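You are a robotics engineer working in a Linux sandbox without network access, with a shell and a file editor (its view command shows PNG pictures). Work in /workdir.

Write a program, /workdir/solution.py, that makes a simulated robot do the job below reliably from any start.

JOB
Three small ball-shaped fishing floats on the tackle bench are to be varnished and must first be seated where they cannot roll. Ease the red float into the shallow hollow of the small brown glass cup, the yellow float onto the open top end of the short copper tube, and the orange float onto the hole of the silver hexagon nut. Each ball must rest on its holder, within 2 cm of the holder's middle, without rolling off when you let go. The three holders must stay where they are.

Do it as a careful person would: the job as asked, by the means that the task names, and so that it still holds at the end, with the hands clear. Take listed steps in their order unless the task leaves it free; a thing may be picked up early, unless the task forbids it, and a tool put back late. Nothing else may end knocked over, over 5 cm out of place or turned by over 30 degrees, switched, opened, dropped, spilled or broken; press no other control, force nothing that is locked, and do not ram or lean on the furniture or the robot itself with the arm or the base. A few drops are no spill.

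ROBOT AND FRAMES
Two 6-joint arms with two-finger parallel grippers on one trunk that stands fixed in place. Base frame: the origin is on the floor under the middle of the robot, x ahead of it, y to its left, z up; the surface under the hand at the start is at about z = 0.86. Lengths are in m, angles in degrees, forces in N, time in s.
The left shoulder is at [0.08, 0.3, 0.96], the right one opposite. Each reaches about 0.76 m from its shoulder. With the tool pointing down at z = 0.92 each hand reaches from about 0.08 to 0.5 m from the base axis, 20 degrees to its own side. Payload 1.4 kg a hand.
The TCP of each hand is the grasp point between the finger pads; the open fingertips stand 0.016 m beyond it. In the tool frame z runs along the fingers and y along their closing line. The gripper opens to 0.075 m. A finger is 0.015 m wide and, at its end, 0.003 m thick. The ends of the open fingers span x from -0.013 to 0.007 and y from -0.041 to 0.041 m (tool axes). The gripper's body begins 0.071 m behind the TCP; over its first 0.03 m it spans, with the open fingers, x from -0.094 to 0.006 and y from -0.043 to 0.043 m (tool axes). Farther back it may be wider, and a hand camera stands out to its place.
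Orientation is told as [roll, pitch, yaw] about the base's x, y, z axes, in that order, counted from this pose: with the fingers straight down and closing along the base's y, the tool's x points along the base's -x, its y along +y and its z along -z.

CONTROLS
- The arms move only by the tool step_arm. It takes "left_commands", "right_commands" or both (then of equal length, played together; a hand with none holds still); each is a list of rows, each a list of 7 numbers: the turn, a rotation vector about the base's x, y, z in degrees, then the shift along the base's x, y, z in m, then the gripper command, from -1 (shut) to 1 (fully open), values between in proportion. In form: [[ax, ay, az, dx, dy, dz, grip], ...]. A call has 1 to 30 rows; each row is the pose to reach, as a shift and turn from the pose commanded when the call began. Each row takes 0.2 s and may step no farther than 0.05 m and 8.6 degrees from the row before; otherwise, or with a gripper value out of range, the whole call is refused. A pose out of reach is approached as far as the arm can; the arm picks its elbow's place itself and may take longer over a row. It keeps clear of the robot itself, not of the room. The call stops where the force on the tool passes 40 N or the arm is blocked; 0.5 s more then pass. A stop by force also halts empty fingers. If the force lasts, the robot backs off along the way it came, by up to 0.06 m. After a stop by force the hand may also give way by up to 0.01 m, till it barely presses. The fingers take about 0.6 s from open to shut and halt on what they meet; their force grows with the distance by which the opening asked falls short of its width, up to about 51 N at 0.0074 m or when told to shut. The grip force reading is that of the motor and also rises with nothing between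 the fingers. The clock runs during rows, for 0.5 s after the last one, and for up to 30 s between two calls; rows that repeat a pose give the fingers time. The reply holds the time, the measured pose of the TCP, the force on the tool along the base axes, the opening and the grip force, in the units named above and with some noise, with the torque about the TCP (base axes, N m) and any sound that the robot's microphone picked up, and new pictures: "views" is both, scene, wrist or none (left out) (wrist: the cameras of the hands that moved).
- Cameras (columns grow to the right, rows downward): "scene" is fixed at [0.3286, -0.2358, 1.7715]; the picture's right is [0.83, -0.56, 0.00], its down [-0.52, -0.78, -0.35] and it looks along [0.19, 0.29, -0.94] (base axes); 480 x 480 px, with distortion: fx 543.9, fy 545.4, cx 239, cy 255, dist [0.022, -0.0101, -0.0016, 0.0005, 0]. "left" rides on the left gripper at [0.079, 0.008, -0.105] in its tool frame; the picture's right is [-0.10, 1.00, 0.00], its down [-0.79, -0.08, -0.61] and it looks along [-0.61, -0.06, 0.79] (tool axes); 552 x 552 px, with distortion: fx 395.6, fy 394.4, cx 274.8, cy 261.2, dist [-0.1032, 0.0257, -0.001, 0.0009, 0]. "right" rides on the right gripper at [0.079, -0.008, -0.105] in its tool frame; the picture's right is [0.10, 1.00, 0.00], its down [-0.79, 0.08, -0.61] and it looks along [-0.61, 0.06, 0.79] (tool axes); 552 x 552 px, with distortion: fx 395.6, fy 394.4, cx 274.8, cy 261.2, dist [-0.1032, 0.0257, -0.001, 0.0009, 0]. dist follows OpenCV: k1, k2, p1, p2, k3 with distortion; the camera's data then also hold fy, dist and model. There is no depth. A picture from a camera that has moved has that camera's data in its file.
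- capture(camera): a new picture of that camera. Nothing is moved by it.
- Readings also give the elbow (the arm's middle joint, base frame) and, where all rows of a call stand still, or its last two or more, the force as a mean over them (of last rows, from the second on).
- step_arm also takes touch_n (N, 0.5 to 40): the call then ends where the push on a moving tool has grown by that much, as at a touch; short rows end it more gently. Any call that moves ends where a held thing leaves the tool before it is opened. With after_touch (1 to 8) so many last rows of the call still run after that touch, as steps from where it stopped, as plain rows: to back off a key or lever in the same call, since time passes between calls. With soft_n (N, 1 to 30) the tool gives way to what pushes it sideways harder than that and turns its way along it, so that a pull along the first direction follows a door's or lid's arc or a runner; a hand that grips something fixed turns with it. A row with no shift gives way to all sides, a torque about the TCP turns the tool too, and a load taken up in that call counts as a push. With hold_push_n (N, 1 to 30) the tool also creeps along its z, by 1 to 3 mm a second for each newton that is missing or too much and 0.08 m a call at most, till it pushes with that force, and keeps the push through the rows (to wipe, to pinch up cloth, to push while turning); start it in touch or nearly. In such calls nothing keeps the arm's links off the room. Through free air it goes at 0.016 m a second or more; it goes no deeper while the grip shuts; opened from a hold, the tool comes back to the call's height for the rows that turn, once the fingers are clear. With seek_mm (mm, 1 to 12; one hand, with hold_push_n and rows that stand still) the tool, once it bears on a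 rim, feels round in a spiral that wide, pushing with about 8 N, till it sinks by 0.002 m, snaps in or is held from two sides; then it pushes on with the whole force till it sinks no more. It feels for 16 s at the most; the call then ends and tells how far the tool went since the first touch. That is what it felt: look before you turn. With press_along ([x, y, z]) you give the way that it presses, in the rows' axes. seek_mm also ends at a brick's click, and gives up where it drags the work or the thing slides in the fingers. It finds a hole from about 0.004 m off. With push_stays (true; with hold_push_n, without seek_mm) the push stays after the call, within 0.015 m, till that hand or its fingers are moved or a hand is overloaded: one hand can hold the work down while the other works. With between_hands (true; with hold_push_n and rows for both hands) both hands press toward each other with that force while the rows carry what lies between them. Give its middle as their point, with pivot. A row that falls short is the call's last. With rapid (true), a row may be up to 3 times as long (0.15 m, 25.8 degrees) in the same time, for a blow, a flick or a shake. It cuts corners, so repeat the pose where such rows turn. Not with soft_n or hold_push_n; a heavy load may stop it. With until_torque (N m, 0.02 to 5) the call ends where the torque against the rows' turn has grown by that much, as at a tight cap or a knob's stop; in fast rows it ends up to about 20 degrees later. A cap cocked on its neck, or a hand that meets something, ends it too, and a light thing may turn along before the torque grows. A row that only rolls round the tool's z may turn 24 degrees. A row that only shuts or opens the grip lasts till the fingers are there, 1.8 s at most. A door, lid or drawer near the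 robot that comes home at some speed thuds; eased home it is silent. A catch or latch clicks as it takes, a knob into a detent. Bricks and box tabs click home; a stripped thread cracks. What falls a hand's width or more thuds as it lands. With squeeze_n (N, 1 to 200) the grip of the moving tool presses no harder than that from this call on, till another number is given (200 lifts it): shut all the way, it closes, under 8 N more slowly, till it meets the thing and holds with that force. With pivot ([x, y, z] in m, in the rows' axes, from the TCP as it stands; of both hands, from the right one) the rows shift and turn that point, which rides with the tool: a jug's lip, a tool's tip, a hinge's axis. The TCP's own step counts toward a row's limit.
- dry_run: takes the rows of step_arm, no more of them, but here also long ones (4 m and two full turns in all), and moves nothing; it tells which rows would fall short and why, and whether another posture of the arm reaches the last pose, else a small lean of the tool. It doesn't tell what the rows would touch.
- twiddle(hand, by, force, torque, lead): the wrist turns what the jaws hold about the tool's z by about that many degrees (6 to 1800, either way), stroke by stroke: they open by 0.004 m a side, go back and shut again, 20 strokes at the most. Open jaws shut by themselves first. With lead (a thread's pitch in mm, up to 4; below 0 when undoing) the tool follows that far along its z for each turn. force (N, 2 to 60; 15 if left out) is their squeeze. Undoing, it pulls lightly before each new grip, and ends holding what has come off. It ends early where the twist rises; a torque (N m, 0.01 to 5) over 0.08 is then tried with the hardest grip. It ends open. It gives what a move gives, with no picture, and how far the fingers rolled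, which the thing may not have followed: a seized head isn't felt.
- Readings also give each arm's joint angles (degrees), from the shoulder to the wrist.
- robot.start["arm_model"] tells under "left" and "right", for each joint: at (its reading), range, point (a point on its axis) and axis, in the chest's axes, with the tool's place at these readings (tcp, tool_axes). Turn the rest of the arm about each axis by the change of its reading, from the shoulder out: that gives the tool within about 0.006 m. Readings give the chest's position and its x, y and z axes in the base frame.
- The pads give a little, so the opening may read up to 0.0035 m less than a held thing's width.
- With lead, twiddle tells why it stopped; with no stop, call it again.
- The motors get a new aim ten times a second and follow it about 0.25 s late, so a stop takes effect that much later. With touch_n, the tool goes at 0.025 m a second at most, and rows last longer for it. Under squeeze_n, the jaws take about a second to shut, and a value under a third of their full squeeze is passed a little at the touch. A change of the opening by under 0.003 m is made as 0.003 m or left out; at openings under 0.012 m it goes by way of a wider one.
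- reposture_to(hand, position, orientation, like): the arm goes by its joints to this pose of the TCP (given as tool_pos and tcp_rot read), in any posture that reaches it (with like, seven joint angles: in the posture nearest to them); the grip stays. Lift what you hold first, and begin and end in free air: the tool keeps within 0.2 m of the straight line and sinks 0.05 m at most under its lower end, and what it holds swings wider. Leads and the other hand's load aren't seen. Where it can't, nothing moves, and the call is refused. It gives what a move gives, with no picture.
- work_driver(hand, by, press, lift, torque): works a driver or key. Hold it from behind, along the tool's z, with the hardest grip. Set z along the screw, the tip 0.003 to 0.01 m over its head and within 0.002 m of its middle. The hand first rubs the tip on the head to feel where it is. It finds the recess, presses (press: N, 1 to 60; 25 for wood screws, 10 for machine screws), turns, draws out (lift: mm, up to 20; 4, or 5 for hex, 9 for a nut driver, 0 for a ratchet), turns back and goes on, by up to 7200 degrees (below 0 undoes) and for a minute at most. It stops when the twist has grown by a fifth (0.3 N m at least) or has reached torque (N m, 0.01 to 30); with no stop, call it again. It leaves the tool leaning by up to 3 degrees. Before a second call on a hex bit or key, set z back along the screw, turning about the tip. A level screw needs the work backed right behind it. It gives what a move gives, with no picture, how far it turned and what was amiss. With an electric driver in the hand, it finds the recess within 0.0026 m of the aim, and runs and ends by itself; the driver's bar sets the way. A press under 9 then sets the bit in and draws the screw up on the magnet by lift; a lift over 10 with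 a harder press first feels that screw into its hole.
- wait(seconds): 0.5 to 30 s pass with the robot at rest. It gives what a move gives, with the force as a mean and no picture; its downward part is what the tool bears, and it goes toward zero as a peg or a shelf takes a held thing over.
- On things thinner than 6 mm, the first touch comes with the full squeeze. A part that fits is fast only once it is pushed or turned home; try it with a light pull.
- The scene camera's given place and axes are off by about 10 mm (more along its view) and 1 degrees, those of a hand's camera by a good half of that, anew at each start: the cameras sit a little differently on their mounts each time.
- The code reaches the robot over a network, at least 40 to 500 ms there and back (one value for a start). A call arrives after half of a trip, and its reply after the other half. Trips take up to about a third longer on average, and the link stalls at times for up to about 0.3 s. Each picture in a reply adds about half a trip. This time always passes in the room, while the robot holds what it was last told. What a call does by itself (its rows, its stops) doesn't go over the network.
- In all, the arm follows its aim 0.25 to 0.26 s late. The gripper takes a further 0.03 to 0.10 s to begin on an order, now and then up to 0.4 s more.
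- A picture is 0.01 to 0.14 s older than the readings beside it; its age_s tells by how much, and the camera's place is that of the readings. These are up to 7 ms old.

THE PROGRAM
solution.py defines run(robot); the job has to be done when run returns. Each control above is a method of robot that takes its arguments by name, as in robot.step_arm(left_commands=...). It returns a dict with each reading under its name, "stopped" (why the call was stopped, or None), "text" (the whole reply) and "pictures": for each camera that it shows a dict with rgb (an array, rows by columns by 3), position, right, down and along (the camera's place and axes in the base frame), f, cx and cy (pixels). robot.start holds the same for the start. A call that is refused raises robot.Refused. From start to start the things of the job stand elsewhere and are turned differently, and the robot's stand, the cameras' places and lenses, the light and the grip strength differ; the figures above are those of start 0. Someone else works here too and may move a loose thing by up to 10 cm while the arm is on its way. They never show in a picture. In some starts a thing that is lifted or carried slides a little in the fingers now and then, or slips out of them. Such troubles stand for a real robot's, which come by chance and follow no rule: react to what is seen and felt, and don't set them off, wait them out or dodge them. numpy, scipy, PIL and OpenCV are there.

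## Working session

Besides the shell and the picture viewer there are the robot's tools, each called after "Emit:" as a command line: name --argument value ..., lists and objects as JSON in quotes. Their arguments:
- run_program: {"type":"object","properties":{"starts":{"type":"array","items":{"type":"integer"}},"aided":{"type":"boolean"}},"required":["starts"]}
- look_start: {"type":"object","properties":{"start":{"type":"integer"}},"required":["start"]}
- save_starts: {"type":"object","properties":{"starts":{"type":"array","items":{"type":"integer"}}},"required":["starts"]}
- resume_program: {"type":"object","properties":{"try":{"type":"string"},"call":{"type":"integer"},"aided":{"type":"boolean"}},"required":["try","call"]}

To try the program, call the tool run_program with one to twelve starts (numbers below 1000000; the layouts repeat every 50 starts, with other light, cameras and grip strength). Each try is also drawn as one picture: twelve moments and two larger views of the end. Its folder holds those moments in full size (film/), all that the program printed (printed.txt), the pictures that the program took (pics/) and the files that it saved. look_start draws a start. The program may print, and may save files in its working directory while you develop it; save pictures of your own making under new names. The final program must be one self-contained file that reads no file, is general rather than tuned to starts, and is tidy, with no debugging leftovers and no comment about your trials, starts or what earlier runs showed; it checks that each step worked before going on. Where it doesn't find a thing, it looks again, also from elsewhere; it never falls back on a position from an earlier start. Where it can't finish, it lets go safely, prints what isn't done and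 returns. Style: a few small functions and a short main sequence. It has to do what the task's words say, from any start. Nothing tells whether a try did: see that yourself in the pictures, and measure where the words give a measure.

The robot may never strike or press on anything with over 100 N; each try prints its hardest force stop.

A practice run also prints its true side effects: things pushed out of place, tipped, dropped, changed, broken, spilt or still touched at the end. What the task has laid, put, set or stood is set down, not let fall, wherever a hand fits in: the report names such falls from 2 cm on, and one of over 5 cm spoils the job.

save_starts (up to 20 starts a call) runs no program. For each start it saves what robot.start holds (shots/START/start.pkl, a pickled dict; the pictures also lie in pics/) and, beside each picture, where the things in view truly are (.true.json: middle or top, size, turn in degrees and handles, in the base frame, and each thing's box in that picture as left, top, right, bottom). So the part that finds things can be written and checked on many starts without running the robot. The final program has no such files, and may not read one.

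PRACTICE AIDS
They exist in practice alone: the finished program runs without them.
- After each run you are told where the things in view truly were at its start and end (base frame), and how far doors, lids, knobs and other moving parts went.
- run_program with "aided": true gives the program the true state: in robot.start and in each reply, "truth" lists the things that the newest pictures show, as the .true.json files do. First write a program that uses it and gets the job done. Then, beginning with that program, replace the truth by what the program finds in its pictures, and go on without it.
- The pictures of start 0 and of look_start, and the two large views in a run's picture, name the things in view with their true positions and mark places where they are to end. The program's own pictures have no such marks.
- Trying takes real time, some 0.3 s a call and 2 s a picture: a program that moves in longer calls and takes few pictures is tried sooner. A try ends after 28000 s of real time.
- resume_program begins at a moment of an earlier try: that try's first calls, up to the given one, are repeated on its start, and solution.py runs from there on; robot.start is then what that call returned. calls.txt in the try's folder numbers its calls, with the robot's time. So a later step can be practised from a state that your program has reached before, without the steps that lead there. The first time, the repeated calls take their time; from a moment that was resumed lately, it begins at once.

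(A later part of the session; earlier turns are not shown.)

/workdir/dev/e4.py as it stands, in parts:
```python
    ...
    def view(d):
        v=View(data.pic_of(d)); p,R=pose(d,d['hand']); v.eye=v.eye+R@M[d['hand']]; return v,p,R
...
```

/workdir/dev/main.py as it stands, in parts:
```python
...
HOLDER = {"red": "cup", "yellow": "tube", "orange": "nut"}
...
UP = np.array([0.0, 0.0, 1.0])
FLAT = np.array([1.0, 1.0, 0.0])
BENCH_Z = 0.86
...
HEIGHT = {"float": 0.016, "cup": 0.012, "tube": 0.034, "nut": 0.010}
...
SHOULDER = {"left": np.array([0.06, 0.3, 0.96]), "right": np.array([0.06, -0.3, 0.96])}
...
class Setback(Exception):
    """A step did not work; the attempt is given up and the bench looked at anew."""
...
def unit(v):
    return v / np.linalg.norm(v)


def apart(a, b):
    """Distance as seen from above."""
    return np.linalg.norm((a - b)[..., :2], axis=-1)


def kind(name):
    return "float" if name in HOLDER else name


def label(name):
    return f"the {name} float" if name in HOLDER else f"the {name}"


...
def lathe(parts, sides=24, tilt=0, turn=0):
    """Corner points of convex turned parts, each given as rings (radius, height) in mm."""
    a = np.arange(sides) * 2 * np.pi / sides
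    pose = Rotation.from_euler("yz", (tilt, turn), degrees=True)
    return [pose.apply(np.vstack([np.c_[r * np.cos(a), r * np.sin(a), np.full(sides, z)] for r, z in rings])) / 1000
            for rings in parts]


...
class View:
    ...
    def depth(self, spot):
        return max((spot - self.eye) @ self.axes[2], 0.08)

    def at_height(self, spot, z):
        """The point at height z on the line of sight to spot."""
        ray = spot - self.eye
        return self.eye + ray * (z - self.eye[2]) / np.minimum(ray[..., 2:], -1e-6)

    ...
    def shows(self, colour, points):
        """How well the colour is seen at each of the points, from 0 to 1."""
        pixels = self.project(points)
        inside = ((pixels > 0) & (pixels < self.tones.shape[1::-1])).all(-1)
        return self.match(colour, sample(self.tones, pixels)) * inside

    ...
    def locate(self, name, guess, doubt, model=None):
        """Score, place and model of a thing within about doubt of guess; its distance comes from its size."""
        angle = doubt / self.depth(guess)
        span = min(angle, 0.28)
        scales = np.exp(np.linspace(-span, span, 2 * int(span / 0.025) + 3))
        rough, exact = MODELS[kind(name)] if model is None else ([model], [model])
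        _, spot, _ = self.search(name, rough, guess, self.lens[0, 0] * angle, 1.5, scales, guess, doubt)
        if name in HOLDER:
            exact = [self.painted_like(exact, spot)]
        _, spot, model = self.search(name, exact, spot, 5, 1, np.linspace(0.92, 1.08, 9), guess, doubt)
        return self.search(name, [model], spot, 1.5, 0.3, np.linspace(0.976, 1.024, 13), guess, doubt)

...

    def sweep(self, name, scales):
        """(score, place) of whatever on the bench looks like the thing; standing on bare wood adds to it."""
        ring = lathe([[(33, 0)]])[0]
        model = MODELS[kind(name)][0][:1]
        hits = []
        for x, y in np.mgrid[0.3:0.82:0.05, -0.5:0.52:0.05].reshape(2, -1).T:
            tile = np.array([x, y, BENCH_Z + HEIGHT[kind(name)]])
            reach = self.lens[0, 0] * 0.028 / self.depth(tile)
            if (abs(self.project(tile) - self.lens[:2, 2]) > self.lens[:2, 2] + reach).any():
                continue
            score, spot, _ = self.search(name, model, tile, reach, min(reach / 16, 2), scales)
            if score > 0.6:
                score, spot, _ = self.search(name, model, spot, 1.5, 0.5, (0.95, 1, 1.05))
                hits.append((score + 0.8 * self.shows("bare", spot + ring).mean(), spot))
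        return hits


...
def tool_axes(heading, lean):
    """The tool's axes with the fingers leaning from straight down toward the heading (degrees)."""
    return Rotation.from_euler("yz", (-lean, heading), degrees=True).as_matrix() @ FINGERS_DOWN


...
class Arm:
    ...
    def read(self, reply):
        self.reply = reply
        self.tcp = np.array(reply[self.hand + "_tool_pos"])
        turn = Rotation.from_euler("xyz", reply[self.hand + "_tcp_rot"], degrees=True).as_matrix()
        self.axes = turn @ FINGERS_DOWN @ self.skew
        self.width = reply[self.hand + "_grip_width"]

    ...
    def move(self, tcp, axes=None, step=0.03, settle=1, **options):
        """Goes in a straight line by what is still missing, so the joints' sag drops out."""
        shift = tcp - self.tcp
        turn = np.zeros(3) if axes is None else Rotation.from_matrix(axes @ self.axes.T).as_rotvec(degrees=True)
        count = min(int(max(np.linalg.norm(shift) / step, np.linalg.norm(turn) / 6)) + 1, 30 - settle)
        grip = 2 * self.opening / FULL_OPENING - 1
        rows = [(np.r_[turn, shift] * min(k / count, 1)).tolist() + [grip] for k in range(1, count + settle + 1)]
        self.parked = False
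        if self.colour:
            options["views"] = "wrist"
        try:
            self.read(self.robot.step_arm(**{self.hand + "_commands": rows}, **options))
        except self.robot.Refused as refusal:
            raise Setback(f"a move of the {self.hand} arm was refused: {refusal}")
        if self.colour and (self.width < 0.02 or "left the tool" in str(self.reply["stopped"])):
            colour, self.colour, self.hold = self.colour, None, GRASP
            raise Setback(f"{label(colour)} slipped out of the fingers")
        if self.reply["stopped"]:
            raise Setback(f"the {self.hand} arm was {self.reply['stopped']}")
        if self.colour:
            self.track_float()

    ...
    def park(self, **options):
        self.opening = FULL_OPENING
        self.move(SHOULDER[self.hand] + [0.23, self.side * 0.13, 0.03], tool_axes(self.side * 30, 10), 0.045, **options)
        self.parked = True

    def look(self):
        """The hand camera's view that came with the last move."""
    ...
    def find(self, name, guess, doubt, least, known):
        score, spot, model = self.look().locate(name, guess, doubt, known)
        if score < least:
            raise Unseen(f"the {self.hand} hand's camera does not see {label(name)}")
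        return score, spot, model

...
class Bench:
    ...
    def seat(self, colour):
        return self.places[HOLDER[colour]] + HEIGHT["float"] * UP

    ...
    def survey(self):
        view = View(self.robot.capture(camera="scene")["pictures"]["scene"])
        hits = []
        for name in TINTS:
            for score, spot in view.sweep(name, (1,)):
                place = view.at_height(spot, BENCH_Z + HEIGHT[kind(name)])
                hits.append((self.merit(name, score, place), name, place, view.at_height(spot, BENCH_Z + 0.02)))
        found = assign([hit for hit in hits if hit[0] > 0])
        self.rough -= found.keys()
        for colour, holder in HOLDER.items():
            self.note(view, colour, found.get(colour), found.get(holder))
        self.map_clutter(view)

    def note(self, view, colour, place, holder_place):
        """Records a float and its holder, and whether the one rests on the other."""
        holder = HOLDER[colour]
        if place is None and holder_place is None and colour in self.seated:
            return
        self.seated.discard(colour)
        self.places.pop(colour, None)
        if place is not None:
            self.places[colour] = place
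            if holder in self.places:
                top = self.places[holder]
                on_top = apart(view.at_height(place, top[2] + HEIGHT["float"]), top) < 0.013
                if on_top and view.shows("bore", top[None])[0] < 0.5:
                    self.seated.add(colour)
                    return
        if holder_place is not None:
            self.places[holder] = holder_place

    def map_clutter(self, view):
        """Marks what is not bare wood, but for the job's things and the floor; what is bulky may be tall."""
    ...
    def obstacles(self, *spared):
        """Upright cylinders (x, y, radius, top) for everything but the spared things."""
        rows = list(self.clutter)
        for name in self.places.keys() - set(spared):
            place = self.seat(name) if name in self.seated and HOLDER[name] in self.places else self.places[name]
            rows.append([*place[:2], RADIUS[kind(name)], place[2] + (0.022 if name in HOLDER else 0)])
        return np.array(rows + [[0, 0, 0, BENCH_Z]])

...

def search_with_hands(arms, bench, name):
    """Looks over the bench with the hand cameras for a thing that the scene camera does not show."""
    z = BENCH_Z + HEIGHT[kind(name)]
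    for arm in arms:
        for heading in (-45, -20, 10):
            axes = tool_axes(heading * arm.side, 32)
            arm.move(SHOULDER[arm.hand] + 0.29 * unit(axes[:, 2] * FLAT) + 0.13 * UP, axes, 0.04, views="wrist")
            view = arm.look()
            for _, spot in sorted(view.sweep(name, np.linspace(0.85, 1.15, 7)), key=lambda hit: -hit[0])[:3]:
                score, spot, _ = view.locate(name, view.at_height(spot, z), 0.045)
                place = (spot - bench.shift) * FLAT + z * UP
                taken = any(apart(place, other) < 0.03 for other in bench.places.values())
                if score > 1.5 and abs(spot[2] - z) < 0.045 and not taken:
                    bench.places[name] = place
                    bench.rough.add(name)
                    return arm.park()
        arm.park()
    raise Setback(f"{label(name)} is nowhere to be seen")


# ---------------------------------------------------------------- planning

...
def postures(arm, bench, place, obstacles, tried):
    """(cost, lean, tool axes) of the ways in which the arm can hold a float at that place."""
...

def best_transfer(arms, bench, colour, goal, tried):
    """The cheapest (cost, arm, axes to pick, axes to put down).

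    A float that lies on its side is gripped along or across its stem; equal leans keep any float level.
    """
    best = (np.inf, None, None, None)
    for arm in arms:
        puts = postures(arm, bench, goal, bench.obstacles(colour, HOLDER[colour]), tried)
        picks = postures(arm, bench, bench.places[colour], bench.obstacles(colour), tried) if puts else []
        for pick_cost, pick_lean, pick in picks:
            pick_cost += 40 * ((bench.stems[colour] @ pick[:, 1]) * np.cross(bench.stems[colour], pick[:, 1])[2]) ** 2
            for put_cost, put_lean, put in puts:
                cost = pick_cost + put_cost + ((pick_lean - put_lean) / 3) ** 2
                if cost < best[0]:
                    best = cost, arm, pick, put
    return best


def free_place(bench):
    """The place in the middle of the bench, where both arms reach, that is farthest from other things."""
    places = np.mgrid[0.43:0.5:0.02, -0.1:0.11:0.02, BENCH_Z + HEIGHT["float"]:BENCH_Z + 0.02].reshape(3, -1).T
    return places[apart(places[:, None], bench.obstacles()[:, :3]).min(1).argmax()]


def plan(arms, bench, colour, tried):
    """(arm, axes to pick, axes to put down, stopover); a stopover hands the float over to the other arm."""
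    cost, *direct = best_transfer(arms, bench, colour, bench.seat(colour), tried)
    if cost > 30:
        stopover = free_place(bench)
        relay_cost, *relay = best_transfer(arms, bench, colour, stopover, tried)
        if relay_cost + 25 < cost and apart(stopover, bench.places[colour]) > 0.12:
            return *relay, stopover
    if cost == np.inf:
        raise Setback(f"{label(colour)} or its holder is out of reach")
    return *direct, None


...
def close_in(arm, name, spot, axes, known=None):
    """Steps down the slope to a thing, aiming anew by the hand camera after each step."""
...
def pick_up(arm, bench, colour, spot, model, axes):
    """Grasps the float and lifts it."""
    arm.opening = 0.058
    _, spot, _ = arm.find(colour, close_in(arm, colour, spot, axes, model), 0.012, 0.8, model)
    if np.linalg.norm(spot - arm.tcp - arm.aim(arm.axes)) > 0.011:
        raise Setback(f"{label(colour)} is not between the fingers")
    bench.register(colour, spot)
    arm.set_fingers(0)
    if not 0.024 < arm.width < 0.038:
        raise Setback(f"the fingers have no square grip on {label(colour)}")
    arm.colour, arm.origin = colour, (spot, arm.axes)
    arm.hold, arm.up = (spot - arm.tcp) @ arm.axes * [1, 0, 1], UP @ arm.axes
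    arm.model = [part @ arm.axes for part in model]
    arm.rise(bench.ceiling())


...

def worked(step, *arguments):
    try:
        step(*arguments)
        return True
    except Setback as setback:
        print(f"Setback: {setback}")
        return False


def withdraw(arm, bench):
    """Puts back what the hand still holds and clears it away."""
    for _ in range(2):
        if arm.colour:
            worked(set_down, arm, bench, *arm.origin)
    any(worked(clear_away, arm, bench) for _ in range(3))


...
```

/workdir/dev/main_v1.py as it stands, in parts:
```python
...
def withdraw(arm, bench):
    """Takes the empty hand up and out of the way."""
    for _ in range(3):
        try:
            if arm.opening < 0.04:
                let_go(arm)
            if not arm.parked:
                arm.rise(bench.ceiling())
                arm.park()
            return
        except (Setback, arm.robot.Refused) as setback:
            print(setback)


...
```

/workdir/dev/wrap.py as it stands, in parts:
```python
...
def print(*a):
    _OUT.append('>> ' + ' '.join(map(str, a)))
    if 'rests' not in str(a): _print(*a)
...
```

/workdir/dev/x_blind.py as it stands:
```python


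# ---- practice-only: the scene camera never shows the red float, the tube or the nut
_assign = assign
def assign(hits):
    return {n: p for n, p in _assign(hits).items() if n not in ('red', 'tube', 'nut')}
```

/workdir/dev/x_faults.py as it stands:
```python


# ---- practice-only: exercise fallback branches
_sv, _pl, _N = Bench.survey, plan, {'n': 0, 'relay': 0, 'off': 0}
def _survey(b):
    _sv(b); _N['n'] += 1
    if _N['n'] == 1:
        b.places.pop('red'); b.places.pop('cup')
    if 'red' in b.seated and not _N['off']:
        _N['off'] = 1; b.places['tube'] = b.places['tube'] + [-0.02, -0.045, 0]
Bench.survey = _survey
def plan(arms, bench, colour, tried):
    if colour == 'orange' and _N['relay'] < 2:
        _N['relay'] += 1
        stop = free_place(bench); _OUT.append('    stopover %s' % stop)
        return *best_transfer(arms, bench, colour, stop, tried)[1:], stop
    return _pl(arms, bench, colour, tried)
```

```bash
cd /workdir && for s in 118 102; do echo == $s; grep -e survey -e Setback -e 'plan ' -e 'let_go' runs/020_start$s/out.txt | cut -c1-250; done
```

```text
== 118
    survey {'cup': [0.71, -0.097, 0.872], 'yellow': [0.506, 0.004, 0.876], 'orange': [0.459, -0.083, 0.876]} seated set() shift [0. 0. 0.] clutter 900
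    plan red cost 37.8 right (h17 l54) (h-3 l56)
    plan red cost 30.9 right (h17 l34) (h43 l34)
    plan red cost 34.6 right (h17 l54) (h-3 l56)
    plan red cost 27.7 right (h17 l34) (h43 l34)
>> Setback: the right hand's camera does not see the red float
    survey {'cup': [0.71, -0.097, 0.872], 'yellow': [0.506, 0.004, 0.876], 'orange': [0.459, -0.083, 0.876]} seated set() shift [0. 0. 0.] clutter 901
    plan red cost 8.3 right (h0 l52) (h37 l54)
    plan red cost 32.8 right (h-0 l54) (h37 l54)
    plan red cost 27.2 right (h10 l34) (h43 l34)
39 seat_float/let_go/set_fingers r [0.7013, -0.1017, 0.8947] miss [ 0.  -0.4  0. ] w0.052 F[0.4, -0.1, -0.9] 
    survey {'cup': [0.71, -0.097, 0.872], 'red': [0.71, -0.097, 0.888], 'yellow': [0.506, 0.004, 0.876], 'orange': [0.459, -0.083, 0.876]} seated {'red'} shift [-0.009 -0.002 -0.007] clutter 885
    plan yellow cost 0.1 left (h-34 l34) (h1 l34)
    plan yellow cost 0.1 left (h-34 l34) (h2 l34)
64 seat_float/let_go/set_fingers l [0.485, 0.2346, 0.9117] miss [ 0.  -0.1  0. ] w0.052 F[-4.1, 0.4, 0.3] 
    survey {'cup': [0.71, -0.097, 0.872], 'red': [0.71, -0.097, 0.888], 'tube': [0.496, 0.235, 0.894], 'yellow': [0.49, 0.236, 0.876], 'orange': [0.459, -0.083, 0.876]} seated {'yellow', 'red'} shift [-0.011  0.004 -0.005] clutter 888
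    plan orange cost inf None  
    plan orange cost 0.0 left (h-44 l34) (h-31 l34)
    plan orange cost 37.5 left (h-44 l52) (h-8 l58)
    plan orange cost 0.0 right (h31 l34) (h40 l34)
89 set_down/let_go/set_fingers r [0.4822, 0.0373, 0.881] miss [0.2 0.1 0.1] w0.052 F[-3.1, -2.1, 0.3] 
    survey {'cup': [0.71, -0.097, 0.872], 'red': [0.71, -0.097, 0.888], 'tube': [0.496, 0.235, 0.894], 'nut': [0.793, 0.183, 0.87], 'yellow': [0.49, 0.236, 0.876], 'orange': [0.489, 0.041, 0.876]} seated {'yellow', 'red'} shift [-0.009 -0.004 -0.006]
    plan orange cost 35.4 left (h-32 l52) (h-9 l58)
    plan orange cost 0.0 left (h-32 l34) (h-48 l34)
    plan orange cost 34.5 left (h-31 l52) (h-9 l58)
    plan orange cost 0.0 left (h-31 l34) (h-48 l34)
109 set_down/let_go/set_fingers l [0.4187, -0.0952, 0.88] miss [ 0.8 -1.1  0.6] w0.054 F[-2.6, 2.5, 0.6] 
    survey {'cup': [0.71, -0.097, 0.872], 'red': [0.71, -0.097, 0.888], 'tube': [0.496, 0.235, 0.894], 'nut': [0.793, 0.183, 0.87], 'yellow': [0.49, 0.236, 0.876], 'orange': [0.431, -0.104, 0.876]} seated {'yellow', 'red'} shift [-0.011  0.004 -0.006
    plan orange cost inf None  
    plan orange cost 0.6 left (h-68 l34) (h-23 l34)
    plan orange cost 28.5 left (h-48 l52) (h-8 l58)
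>> Setback: the left hand's camera does not see the nut
131 withdraw/set_down/let_go/set_fingers l [0.4206, -0.0978, 0.8742] miss [0.3 0.  0.2] w0.053 F[-3.5, 2.7, 0.8] 
    survey {'cup': [0.71, -0.097, 0.872], 'red': [0.71, -0.097, 0.888], 'tube': [0.496, 0.235, 0.894], 'yellow': [0.49, 0.236, 0.876], 'orange': [0.432, -0.106, 0.876]} seated {'yellow', 'red'} shift [-0.009  0.004 -0.009] clutter 885
    plan orange cost inf None  
    plan orange cost 0.6 left (h-68 l34) (h-23 l34)
    plan orange cost inf None  
    plan orange cost 0.6 left (h-68 l34) (h-23 l34)
157 set_down/let_go/set_fingers l [0.4782, 0.0258, 0.8814] miss [ 0.7 -0.6  0.8] w0.052 F[-4.8, 2.8, -0.9] 
    survey {'cup': [0.71, -0.097, 0.872], 'red': [0.71, -0.097, 0.888], 'tube': [0.496, 0.235, 0.894], 'nut': [0.774, -0.026, 0.87], 'yellow': [0.49, 0.236, 0.876], 'orange': [0.487, 0.018, 0.876]} seated {'yellow', 'red'} shift [-0.014  0.006 -0.004
    plan orange cost inf None  
    plan orange cost 0.6 right (h18 l34) (h20 l34)
    plan orange cost inf None  
    plan orange cost 0.5 right (h27 l40) (h18 l40)
177 set_down/let_go/set_fingers r [0.4225, -0.106, 0.8789] miss [ 0.7  0.4 -0.5] w0.052 F[-2.9, -1.8, -0.6] 
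    survey {'cup': [0.71, -0.097, 0.872], 'red': [0.71, -0.097, 0.888], 'tube': [0.496, 0.235, 0.894], 'nut': [0.774, -0.026, 0.87], 'yellow': [0.49, 0.236, 0.876], 'orange': [0.432, -0.099, 0.876]} seated {'yellow', 'red'} shift [-0.006 -0.006 -0.00
    plan orange cost inf None  
    plan orange cost 0.7 left (h-58 l42) (h-34 l42)
    plan orange cost inf None  
    plan orange cost 0.7 left (h-57 l42) (h-33 l42)
197 set_down/let_go/set_fingers l [0.4766, 0.0269, 0.877] miss [ 0.7 -0.9  0.8] w0.053 F[-1.5, 1.8, 0.8] 
    survey {'cup': [0.71, -0.097, 0.872], 'red': [0.71, -0.097, 0.888], 'tube': [0.496, 0.235, 0.894], 'nut': [0.774, -0.026, 0.87], 'yellow': [0.49, 0.236, 0.876], 'orange': [0.486, 0.022, 0.876]} seated {'yellow', 'red'} shift [-0.012  0.006 -0.006
== 102
    survey {'cup': [0.563, -0.106, 0.872], 'yellow': [0.419, -0.019, 0.876], 'orange': [0.428, -0.226, 0.876]} seated set() shift [0. 0. 0.] clutter 1307
    plan red cost 3.2 left (h-31 l46) (h-49 l46)
    plan red cost 25.9 right (h33 l34) (h21 l34)
25 seat_float/let_go/set_fingers r [0.5591, -0.0932, 0.8973] miss [1.5 0.8 1. ] w0.053 F[-5.8, -3.4, -0.9] 
    survey {'cup': [0.772, -0.206, 0.872], 'yellow': [0.419, -0.019, 0.876], 'orange': [0.428, -0.226, 0.876]} seated set() shift [-0.003  0.001 -0.002] clutter 1291
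    plan red cost 48.0 right (h22 l54) (h-2 l60)
    plan red cost 29.6 right (h2 l38) (h37 l38)
    plan red cost 46.8 right (h21 l54) (h-2 l60)
    plan red cost 28.8 right (h1 l38) (h37 l38)
>> Setback: the right hand's camera does not see the cup
49 withdraw/set_down/let_go/set_fingers r [0.5566, -0.0958, 0.8932] miss [0. 0. 0.] w0.053 F[-5.2, -1.2, 1.2] 
    survey {'yellow': [0.419, -0.019, 0.876], 'orange': [0.428, -0.226, 0.876]} seated set() shift [-0.003  0.001 -0.002] clutter 1308
    plan red cost 38.1 right (h3 l36) (h68 l36)
    plan red cost 28.7 right (h3 l38) (h37 l38)
    plan red cost 39.0 right (h2 l34) (h68 l34)
    plan red cost 29.7 right (h2 l38) (h37 l38)
78 seat_float/let_go/set_fingers r [0.5522, -0.0983, 0.893] miss [1.3 1.  0.2] w0.052 F[0.2, -1.0, 1.0] 
    survey {'red': [0.566, -0.102, 0.888], 'cup': [0.566, -0.102, 0.872], 'yellow': [0.419, -0.019, 0.876], 'orange': [0.428, -0.226, 0.876]} seated {'red'} shift [-0.003  0.001 -0.002] clutter 1293
    plan yellow cost 0.1 left (h-42 l34) (h-13 l34)
    plan yellow cost 0.1 left (h-40 l34) (h-11 l34)
102 seat_float/let_go/set_fingers l [0.569, 0.1844, 0.9074] miss [-0.2  0.4 -0.8] w0.052 F[-5.9, 1.4, -0.5] 
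    survey {'red': [0.566, -0.102, 0.888], 'cup': [0.566, -0.102, 0.872], 'tube': [0.569, 0.167, 0.894], 'yellow': [0.589, 0.18, 0.876], 'orange': [0.428, -0.226, 0.876]} seated {'red', 'yellow'} shift [-0.001  0.016 -0.011] clutter 1285
    plan orange cost 17.7 right (h14 l40) (h13 l40)
    plan orange cost 17.7 right (h11 l40) (h11 l40)
126 seat_float/let_go/set_fingers r [0.6534, -0.1785, 0.8875] miss [-2.5 -0.6 -5.1] w0.051 F[3.6, -0.1, 1.1] 
    survey {'red': [0.566, -0.102, 0.888], 'cup': [0.566, -0.102, 0.872], 'tube': [0.569, 0.167, 0.894], 'nut': [0.662, -0.197, 0.87], 'yellow': [0.589, 0.18, 0.876], 'orange': [0.671, -0.194, 0.876]} seated {'red', 'orange', 'yellow'} shift [-0.002 
```

```bash
cd /workdir && grep -n -B14 -A3 '>> Setback' runs/020_start102/out.txt | cut -c1-200;  grep -n -B12 -A1 'does not see the nut' runs/020_start118/out.txt | cut -c1-200; grep -A4 'search_with_hands [lr]' runs/020_start118/out.txt | grep -e search -e nut | cut -c1-120 | head -40
```

```text
102-    locate red 1.97 moved [-1.5  2.   0.3]
103-38 pick_up/close_in/advance r [0.5488, -0.0998, 0.8979] miss [-0.8  0.1  1. ] w0.057 F[-3.9, -3.0, 1.0] 
104-    locate red 1.91 moved [-0.6  1.3 -0. ]
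105-39 pick_up/close_in/advance r [0.5545, -0.0975, 0.8915] miss [ 0.9 -0.2 -0.2] w0.057 F[-4.1, -2.1, 1.5] 
106-    locate red 1.94 moved [0.6 1.5 0. ]
107-    locate red 1.93 moved [0.4 0.5 0. ]
108-40 pick_up/set_fingers r [0.5563, -0.0963, 0.8927] miss [1.8 1.2 1.2] w0.031 F[-4.1, -1.8, 0.9] 
109-41 pick_up/rise r [0.5597, -0.0953, 0.9405] miss [ -0.4  -0.6 -10.6] w0.031 F[1.0, 0.3, -2.0] 
110-    locate red 1.83 moved [-0.6 -0.2  0.3]
111-    hold [1.5 0.1 6.9]
112-42 seat_float/stand_off r [0.6429, -0.195, 0.9828] miss [-0.7  5.  11.7] w0.031 F[-6.6, -1.3, -1.6] 
113-    locate red 1.70 moved [ 0.6 -0.1 -0.1]
114-    hold [ 1.5 -0.   7.2]
115-    locate cup 0.74 moved [17.7  2.9 -7.7]
116:>> Setback: the right hand's camera does not see the cup
117-43 withdraw/set_down/stand_off r [0.4584, -0.1375, 0.9698] miss [ 5.4 -3.7 -2.7] w0.031 F[3.6, 0.8, 0.0] 
118-    locate red 2.01 moved [-1.  -0.3 -0.4]
119-    hold [2.1 0.1 7.1]
339-    locate orange 1.28 moved [-0.1 -1.6  0.2]
340-121 pick_up/set_fingers l [0.4201, -0.0938, 0.8735] miss [ 1.1 -1.2  1.7] w0.032 F[-2.4, 2.2, 0.1] 
341-122 pick_up/rise l [0.4251, -0.0992, 0.9648] miss [  0.5  -0.5 -13. ] w0.032 F[-0.1, 0.7, -3.9] 
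342-    locate orange 1.16 moved [-1.6  0.8 -0.3]
343-    hold [ 1.8 -0.7  8.1]
344-123 pick_up/rise l [0.425, -0.0991, 0.9795] miss [ 0.1 -0.1  1.3] w0.032 F[1.1, 0.5, -1.7] 
345-    locate orange 1.16 moved [ 1.9 -1.9  1.7]
346-    hold [ 0.1 -0.5  8.3]
347-124 seat_float/stand_off l [0.659, 0.203, 0.9912] miss [-2.6 -2.1 13. ] w0.031 F[-6.4, 0.2, -1.4] 
348-    locate orange 1.38 moved [-2.2  0.2 -0.7]
349-    hold [ 1.1 -0.8  7.9]
350-    locate nut 0.73 moved [ 2.8 12.9 16.7]
351:>> Setback: the left hand's camera does not see the nut
352-125 withdraw/set_down/stand_off l [0.3538, -0.0188, 0.9746] miss [ 6.2 -0.5 -3.6] w0.031 F[3.5, -1.9, 0.2] 
6 search_with_hands l [0.2666, 0.0998, 1.0925] miss [1.5 4.9 2.5] w0.075 F[-0.6, 1.4, -2.4] 
7 search_with_hands l [0.3319, 0.1992, 1.0908] miss [-0.6 -1.6  0.8] w0.075 F[-1.6, -0.8, -1.0] 
8 search_with_hands/park l [0.2921, 0.426, 0.99] miss [ 2.1 -4.   0. ] w0.075 F[-2.5, -2.9, -1.0] 
15 search_with_hands l [0.2645, 0.1004, 1.0882] miss [-0.6  5.5 -1.8] w0.075 F[-1.4, 3.6, -4.5] 
16 search_with_hands l [0.3303, 0.1981, 1.0905] miss [-2.2 -2.7  0.5] w0.075 F[-3.2, -0.4, -2.9] 
17 search_with_hands l [0.3481, 0.3497, 1.0901] miss [ 2.5 -0.7  0.1] w0.075 F[-1.4, -1.0, -1.2] 
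18 search_with_hands/park l [0.29, 0.4304, 0.9937] miss [-0.   0.4  3.7] w0.075 F[0.8, -0.2, 2.0] 
19 search_with_hands r [0.2607, -0.0972, 1.087] miss [-4.4 -2.3 -3. ] w0.075 F[-0.8, -2.2, -2.9] 
20 search_with_hands r [0.3327, -0.2003, 1.0914] miss [0.2 0.5 1.4] w0.075 F[-2.2, -0.6, -2.4] 
21 search_with_hands/park r [0.2911, -0.4263, 0.9896] miss [ 1.1  3.7 -0.4] w0.075 F[-2.5, 2.1, -2.3] 
45 search_with_hands l [0.2622, 0.0987, 1.0846] miss [-2.9  3.8 -5.4] w0.075 F[-1.0, 0.3, 0.8] 
46 search_with_hands l [0.3314, 0.1987, 1.0884] miss [-1.1 -2.1 -1.6] w0.075 F[-0.9, -0.5, -1.6] 
47 search_with_hands/park l [0.2925, 0.4258, 0.9936] miss [ 2.5 -4.2  3.6] w0.075 F[-2.0, -1.8, -1.4] 
68 search_with_hands l [0.2636, 0.0952, 1.0885] miss [-1.5  0.3 -1.5] w0.075 F[-1.0, 2.5, -2.5] 
    locate nut 1.39 moved [ 2.7 -0.1 -1.1]
    locate nut 1.42 moved [ 4.2 -1.6 -2.1]
    locate nut 1.40 moved [-0.6  1.6  1.2]
69 search_with_hands l [0.3312, 0.2007, 1.0893] miss [-1.3 -0.1 -0.7] w0.075 F[-3.0, -0.3, -3.0] 
    locate nut 1.02 moved [ 15.5   4.6 -10.2]
    locate nut 1.41 moved [12.7 -2.3 -5.1]
    locate nut 1.41 moved [12.2 -2.5 -5.4]
70 search_with_hands l [0.3447, 0.349, 1.0886] miss [-0.9 -1.4 -1.4] w0.075 F[-2.0, -1.0, -3.2] 
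    locate nut 1.66 moved [ 6.7 -2.4 -2.8]
71 search_with_hands/park l [0.2943, 0.4295, 0.9959] miss [ 4.3 -0.5  5.9] w0.075 F[-0.8, -1.3, 0.8] 
135 search_with_hands l [0.2622, 0.0984, 1.0902] miss [-2.9  3.5  0.2] w0.075 F[-0.2, 3.3, -2.0] 
    locate nut 1.27 moved [13.  -8.  -6.6]
    locate nut 1.27 moved [11.  -7.  -5.5]
    locate nut 1.25 moved [12.9 -7.9 -7.1]
136 search_with_hands l [0.3339, 0.1995, 1.0889] miss [ 1.4 -1.3 -1.1] w0.075 F[-2.4, -1.4, -1.1] 
    locate nut 1.28 moved [ 9.9 -8.6 -5.4]
    locate nut 1.29 moved [ 9.8 -8.5 -5.9]
    locate nut 1.29 moved [11.6 -9.4 -7.4]
137 search_with_hands l [0.3449, 0.3471, 1.0913] miss [-0.7 -3.3  1.3] w0.075 F[-1.2, -1.4, -1.4] 
    locate nut 1.21 moved [12.3 -4.3 -6.9]
    locate nut 1.22 moved [12.3 -4.3 -6.9]
    locate nut 0.86 moved [ 17.    1.6 -11.9]
138 search_with_hands/park l [0.2933, 0.4318, 0.9937] miss [3.3 1.8 3.7] w0.075 F[0.7, -0.1, 1.2] 
139 search_with_hands r [0.264, -0.0994, 1.0864] miss [-1.1 -4.5 -3.6] w0.075 F[-0.8, -1.8, -1.7] 
    locate nut 1.53 moved [ 9.   3.1 -3.7]
140 search_with_hands/park r [0.2891, -0.4268, 0.9926] miss [-0.9  3.2  2.6] w0.075 F[-2.5, 2.0, -2.1] 
```

```bash
cd /workdir/dev && python - <<'E'
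s=open('main.py').read()
def rep(a,b):
    global s
    assert s.count(a)==1,(a,s.count(a)); s=s.replace(a,b)
a=s.index('def search_with_hands'); b=s.index('# ---------------------------------------------------------------- planning')
s=s[:a]+'''def glimpses(view, name):
    """(score, place) of the likeliest matches for a thing in a hand camera's view from afar."""
    z = BENCH_Z + HEIGHT[kind(name)]
    for _, spot in sorted(view.sweep(name, np.linspace(0.85, 1.15, 7)), key=lambda hit: -hit[0])[:3]:
        score, spot, _ = view.locate(name, view.at_height(spot, z), 0.045)
        if score > 1.3 and abs(spot[2] - z) < 0.045:
            yield score + view.on_bare_wood(spot), spot * FLAT + z * UP


def search_with_hands(arms, bench, name):
    """Looks over the bench with the hand cameras for a thing that the scene camera does not show."""
    hits = []
    for arm in arms:
        for heading in (-45, -20, 10):
            axes = tool_axes(heading * arm.side, 32)
            arm.move(SHOULDER[arm.hand] + 0.29 * unit(axes[:, 2] * FLAT) + 0.13 * UP, axes, 0.04, views="wrist")
            hits += [(score, spot - bench.shift * FLAT) for score, spot in glimpses(arm.look(), name)]
        arm.park()
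    ruled_out = [*bench.places.values(), *(place for other, place in bench.refuted if other == name)]
    hits = [hit for hit in hits if all(apart(hit[1], place) > 0.03 for place in ruled_out)]
    if not hits:
        raise Setback(f"{label(name)} is nowhere to be seen")
    bench.places[name] = max(hits, key=lambda hit: hit[0])[1]
    bench.rough.add(name)


'''+s[b:]
rep('''    def sweep(self, name, scales):
        """(score, place) of whatever on the bench looks like the thing; standing on bare wood adds to it."""
        ring = lathe([[(33, 0)]])[0]
''','''    def on_bare_wood(self, spot):
        """What a match gains by standing free on the bench."""
        return 0.8 * self.shows("bare", spot + lathe([[(33, 0)]])[0]).mean()

    def sweep(self, name, scales):
        """(score, place) of whatever on the bench looks like the thing."""
''')
rep('''score + 0.8 * self.shows("bare", spot + ring).mean(), spot''','''score + self.on_bare_wood(spot), spot''')
rep('''        if place is None and holder_place is None and colour in self.seated:
            return
''','''        if place is None and colour in self.seated:
            if holder_place is None or apart(holder_place, self.places[holder]) > 0.02:
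                return
''')
rep('''        self.rough -= found.keys()
''','')
rep('''            self.places[colour] = place
            if holder in self.places:''','''            self.places[colour] = place
            self.rough.discard(colour)
            if holder in self.places:''')
rep('''            self.places[holder] = holder_place
''','''            self.places[holder] = holder_place
            self.rough.discard(holder)
''')
rep('''            place = self.seat(name) if name in self.seated and HOLDER[name] in self.places else self.places[name]
''','''            place = self.seat(name) if name in self.seated else self.places[name]
''')
rep('''def best_transfer(arms, bench, colour, goal, tried):''','''def best_transfer(arms, bench, colour, start, goal, tried):''')
rep('''postures(arm, bench, bench.places[colour], bench.obstacles(colour), tried) if puts''','''postures(arm, bench, start, bench.obstacles(colour), tried) if puts''')
rep('''    cost, *direct = best_transfer(arms, bench, colour, bench.seat(colour), tried)
    if cost > 30:
        stopover = free_place(bench)
        relay_cost, *relay = best_transfer(arms, bench, colour, stopover, tried)
        if relay_cost + 25 < cost and apart(stopover, bench.places[colour]) > 0.12:
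            return *relay, stopover
''','''    start, goal = bench.places[colour], bench.seat(colour)
    cost, *direct = best_transfer(arms, bench, colour, start, goal, tried)
    if cost > 30:
        stopover = free_place(bench)
        relay_cost, *relay = best_transfer(arms, bench, colour, start, stopover, tried)
        if relay_cost + best_transfer(arms, bench, colour, stopover, goal, tried)[0] + 20 < cost:
            return *relay, stopover
''')
open('main.py','w').write(s)
E
grep -n "seated" main.py; sed -i 's/best_transfer(arms, bench, colour, stop, tried)/best_transfer(arms, bench, colour, bench.places[colour], stop, tried)/' x_faults.py; grep -n best_transfer pl.py; cd /workdir && cat dev/main.py dev/wrap.py dev/x_blind.py > solution.py
```

```text
5:scene camera shows what is seated and what is left to do.
448:        self.seated, self.rough = set(), set()
481:        if place is None and colour in self.seated:
484:        self.seated.discard(colour)
493:                    self.seated.add(colour)
528:            place = self.seat(name) if name in self.seated else self.places[name]
731:    bench.seated.add(colour)
806:        colour = next((c for c in HOLDER if c not in bench.seated and attempts[c] < ATTEMPTS), None)
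814:        print(f"The {colour} float {'rests' if colour in bench.seated else 'is NOT seated'} on the {holder}.")
21:        cost,arm,pick,put=best_transfer(arms,b,c,b.seat(c),[])
```

Emit:
run_program --starts '[102,118]' --aided true

```text
start 102: the program ran to its end; ended at 332 s after 108 calls; force stops 0; side effects: none; picture: runs/021_start102/film.png
truly, at the start (base frame, m): bobber middle [0.412, -0.013, 0.876], turned -110.0 degrees; copper coupler middle [0.564, 0.179, 0.877], turned 173.0 degrees; bobber middle [0.516, 0.002, 0.876], turned 141.0 degrees; caster cup middle [0.557, -0.097, 0.866], turned 81.0 degrees; bobber middle [0.425, -0.22, 0.876], turned -5.0 degrees; hex nut middle [0.658, -0.183, 0.865], turned 58.0 degrees; reel cloth middle [0.42, -0.36, 0.86], its own corners [[0.513, -0.457, 0.86], [0.506, -0.257, 0.86], [0.327, -0.263, 0.86], [0.334, -0.463, 0.86]], 100% lying open; paint brush middle [0.441, 0.23, 0.868], turned 90.0 degrees; sanding block middle [0.481, 0.45, 0.875], turned 90.0 degrees; spooler crank middle [0.62, 0.366, 0.977], turned to 0.0 degrees (shut 0.0, open 360.0); varnish tin middle [0.691, -0.31, 0.895], turned 0.0 degrees; battery pack middle [0.77, -0.19, 0.905], turned 0.0 degrees; middle second tackle chest drawer middle [0.565, 0.305, 0.517], slid to 0.0 (shut 0.0, open 0.385); charger switch middle [0.7, 0.01, 0.879], turned to -0.0 degrees (shut 0.0, open 50.0); battery pack middle [0.82, 0.33, 0.905], turned 0.0 degrees; battery pack middle [0.82, 0.25, 0.905], turned 0.0 degrees
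truly, at the end (base frame, m): bobber middle [0.564, 0.18, 0.91], turned -85.0 degrees; copper coupler middle [0.564, 0.179, 0.877], turned 173.0 degrees; bobber middle [0.56, -0.099, 0.888], turned 97.0 degrees; caster cup middle [0.557, -0.097, 0.866], turned 81.0 degrees; bobber middle [0.658, -0.181, 0.886], turned -21.0 degrees; hex nut middle [0.658, -0.183, 0.865], turned 58.0 degrees; reel cloth middle [0.42, -0.36, 0.86], its own corners [[0.513, -0.457, 0.86], [0.506, -0.257, 0.86], [0.327, -0.263, 0.86], [0.334, -0.463, 0.86]], 100% lying open; sanding block middle [0.481, 0.45, 0.875], turned 90.0 degrees; reel spool middle [0.42, 0.64, 0.878], turned -90.0 degrees; paint brush middle [0.441, 0.23, 0.868], turned 90.0 degrees; spooler crank middle [0.62, 0.366, 0.977], turned to 0.0 degrees (shut 0.0, open 360.0); dock sign middle [0.42, -0.73, 0.88], turned -90.0 degrees; aerator switch middle [0.66, -0.625, 0.891], turned to -0.0 degrees (shut 0.0, open 50.0); varnish tin middle [0.691, -0.31, 0.895], turned 0.0 degrees
truly, parts that move: spooler crank turns from 0 (shut) to 360 (open) degrees: 0 at the start, 0 to 0 on the way, 0 at the end; middle second tackle chest drawer slides from 0 (shut) to 385 (open) mm: 0 at the start, 0 to 0 on the way, 0 at the end; charger switch turns from 0 (shut) to 50 (open) degrees: -0 at the start, -0 to -0 on the way, -0 at the end; right second tackle chest drawer slides from 0 (shut) to 385 (open) mm: 0 at the start, 0 to 0 on the way, 0 at the end; middle top tackle chest drawer slides from 0 (shut) to 385 (open) mm: 0 at the start, 0 to 0 on the way, 0 at the end; aerator switch turns from 0 (shut) to 50 (open) degrees: -0 at the start, -0 to -0 on the way, -0 at the end; right top tackle chest drawer slides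 from 0 (shut) to 385 (open) mm: 0 at the start, 0 to 0 on the way, 0 at the end; dock lamp switch turns from 0 (shut) to 50 (open) degrees: -0 at the start, -0 to -0 on the way, -0 at the end
Setback: the right hand's camera does not see the red float

start 118: the program ran to its end; ended at 272 s after 93 calls; force stops 0; side effects: none; picture: runs/021_start118/film.png
truly, at the start (base frame, m): bobber middle [0.496, 0.003, 0.876], turned -108.0 degrees; copper coupler middle [0.482, 0.232, 0.877], turned 95.0 degrees; bobber middle [0.568, -0.145, 0.876], turned -116.0 degrees; caster cup middle [0.697, -0.102, 0.866], turned -156.0 degrees; bobber middle [0.446, -0.083, 0.876], turned -53.0 degrees; hex nut middle [0.697, -0.165, 0.865], turned -99.0 degrees; reel cloth middle [0.47, -0.36, 0.86], its own corners [[0.563, -0.457, 0.86], [0.556, -0.257, 0.86], [0.377, -0.263, 0.86], [0.384, -0.463, 0.86]], 100% lying open; paint brush middle [0.393, 0.23, 0.868], turned 90.0 degrees; sanding block middle [0.433, 0.45, 0.875], turned 90.0 degrees; varnish tin middle [0.643, -0.31, 0.895], turned 0.0 degrees; right top tackle chest drawer middle [0.614, -0.109, 0.703], slid to 0.0 (shut 0.0, open 0.385); middle top tackle chest drawer middle [0.615, 0.305, 0.702], slid to 0.0 (shut 0.0, open 0.385); spooler crank middle [0.67, 0.366, 0.977], turned to 0.0 degrees (shut 0.0, open 360.0); dock lamp middle [0.784, -0.381, 1.0], turned -90.0 degrees; battery pack middle [0.82, -0.19, 0.905], turned 0.0 degrees
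truly, at the end (base frame, m): bobber middle [0.482, 0.232, 0.91], turned -71.0 degrees; copper coupler middle [0.482, 0.232, 0.877], turned 95.0 degrees; bobber middle [0.7, -0.1, 0.888], turned -136.0 degrees; caster cup middle [0.697, -0.102, 0.866], turned -156.0 degrees; bobber middle [0.7, -0.161, 0.886], turned -65.0 degrees; sanding block middle [0.433, 0.45, 0.875], turned 90.0 degrees; reel cloth middle [0.47, -0.36, 0.86], its own corners [[0.563, -0.457, 0.86], [0.556, -0.257, 0.86], [0.377, -0.263, 0.86], [0.384, -0.463, 0.86]], 100% lying open; paint brush middle [0.393, 0.23, 0.868], turned 90.0 degrees; reel spool middle [0.47, 0.64, 0.878], turned -90.0 degrees; dock sign middle [0.47, -0.73, 0.88], turned -90.0 degrees; spooler crank middle [0.67, 0.366, 0.977], turned to 0.0 degrees (shut 0.0, open 360.0); varnish tin middle [0.643, -0.31, 0.895], turned 0.0 degrees
truly, parts that move: right top tackle chest drawer slides from 0 (shut) to 385 (open) mm: 0 at the start, 0 to 0 on the way, 0 at the end; middle top tackle chest drawer slides from 0 (shut) to 385 (open) mm: 0 at the start, 0 to 0 on the way, 0 at the end; spooler crank turns from 0 (shut) to 360 (open) degrees: 0 at the start, 0 to 0 on the way, 0 at the end; dock lamp switch turns from 0 (shut) to 50 (open) degrees: -0 at the start, -0 to -0 on the way, -0 at the end; charger switch turns from 0 (shut) to 50 (open) degrees: -0 at the start, -0 to -0 on the way, -0 at the end
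```

```bash
cd /workdir/dev && export OMP_NUM_THREADS=1 OPENBLAS_NUM_THREADS=1 && python - <<'E'
s=open('main.py').read()
def rep(a,b):
    global s
    assert s.count(a)==1,(a,s.count(a)); s=s.replace(a,b)
rep('''        angle = doubt / self.depth(guess)
        span = min(angle, 0.28)
        scales = np.exp(np.linspace(-span, span, 2 * int(span / 0.025) + 3))
''','''        angle = min(doubt / self.depth(guess), 0.28)
        scales = np.exp(np.linspace(-angle, angle, 2 * int(angle / 0.025) + 3))
''')
rep('''        """Goes in a straight line by what is still missing, so the joints' sag drops out."""''',
'''        """Goes in a straight line by what is still missing, so the joints' sag drops out; checks on a held float."""''')
rep('''    any(worked(clear_away, arm, bench) for _ in range(3))
''','''    for _ in range(3):
        if worked(clear_away, arm, bench):
            break
''')
rep('''def worked(step, *arguments):
''','''def worked(step, *arguments):
    """Runs a step and tells whether it went through."""
''')
rep('''    arm.opening = 0.058
    _, spot, _ = arm.find(colour, close_in(arm, colour, spot, axes, model), 0.012, 0.8, model)
''','''    arm.opening = 0.058
    spot = close_in(arm, colour, spot, axes, model)
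    _, spot, _ = arm.find(colour, spot, 0.012, 0.8, model)
''')
open('main.py','w').write(s)
E
awk 'length>120{print FILENAME": "FNR": "length}' main.py; python -m pyflakes main.py 2>&1 | head; python - <<'E'
import ast,re
s=open('/workdir/dev/main.py').read(); t=ast.parse(s)
names=[n.name for n in ast.walk(t) if isinstance(n,(ast.FunctionDef,ast.ClassDef))]+[x.id for n in t.body if isinstance(n,ast.Assign) for x in n.targets]
print('unused:',[n for n in names if len(re.findall(r'\b'+n+r'\b',s))<2], 'lines',s.count('\n'))
print(re.findall(r'open\(|truth|pickle|import \w+|from \S+ import \w+',s))
E
timeout 550 python s3.py | tail -5
```

```text
python3.13: No module named pyflakes
unused: ['run'] lines 817
['import cv2', 'import numpy', 'from scipy.optimize import linear_sum_assignment', 'from scipy.spatial.transform import Rotation']
yellow weak [(1.1, 13), (1.1, 156), (1.1, 163), (1.2, 213), (1.4, 17)] false [(0.4, 115), (0.4, 15), (0.2, 164), (0.1, 110), (0.0, 219)]
orange weak [(0.7, 160), (1.0, 110), (1.0, 152), (1.1, 10), (1.2, 119)] false [(0.4, 115), (0.4, 15), (0.2, 164), (0.1, 110), (0.0, 219)]
cup weak [(0.5, 157), (0.5, 158), (0.6, 8), (1.0, 154), (1.4, 109)] false [(0.3, 213), (0.3, 160), (0.3, 152), (0.1, 105), (0.1, 102)]
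tube weak [(0.4, 218), (0.5, 158), (0.6, 202), (0.6, 204), (0.6, 208)] false [(0.2, 108), (0.1, 214), (0.1, 208), (0.1, 200), (0.1, 165)]
nut weak [(0.9, 7), (0.9, 107), (0.9, 117), (0.9, 155), (0.9, 206)] false [(0.4, 7), (0.3, 208), (0.3, 162), (0.3, 158), (0.3, 154)]
```

```bash
cd /workdir && export OMP_NUM_THREADS=1 OPENBLAS_NUM_THREADS=1 && cat dev/s3.py | head -40; cp dev/main.py dev/main_v4.py && cp dev/main.py solution.py && python -c "import solution; print('imports ok')" && md5sum solution.py
```

```text
from main import *
import main,cam,glob,data,sys,time
from multiprocessing import Pool
class R:
    def __init__(s,p): s.p=p
    def capture(s,camera): return {'pictures':{'scene':s.p}}
def one(s):
    st,T=cam.load(s); b=Bench(R(st['pictures']['scene'])); H=[]
    old=main.assign
    def spy(h): H.extend(h); return old(h)
    main.assign=spy; b.survey(); main.assign=old
    E={n:b.places[n][:2]-T[n]['centre'][:2] for n in b.places}; m=np.median(list(E.values()),0)
    bad=[n for n in TINTS if n not in E or np.linalg.norm(E[n]-m)>.014]
    good={n:max([h[0] for h in H if h[1]==n and apart(h[2],np.array(T[n]['centre'])+[*m,0])<.014],default=0) for n in TINTS}
    fal={n:max([h[0] for h in H if h[1]==n and min(apart(h[2],np.array(t['centre'])+[*m,0]) for t in T.values())>.03],default=0) for n in TINTS}
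    return s,bad,good,fal
if __name__=='__main__':
    cv2.setNumThreads(1); t=time.time()
    out=Pool(2).map(one,sorted(int(f.split('/')[-2]) for f in glob.glob('/workdir/shots/*/start.pkl')))
    print('bad',[(s,b) for s,b,_,_ in out if b],(time.time()-t)*2/len(out))
    for n in TINTS: print(n,'weak',sorted((round(float(g[n]),1),s) for s,_,g,_ in out)[:5],'false',sorted((round(float(f[n]),1),s) for s,_,_,f in out)[::-1][:5])
imports ok
46ac8635b792e66b40b43a02fa57c261  solution.py
```

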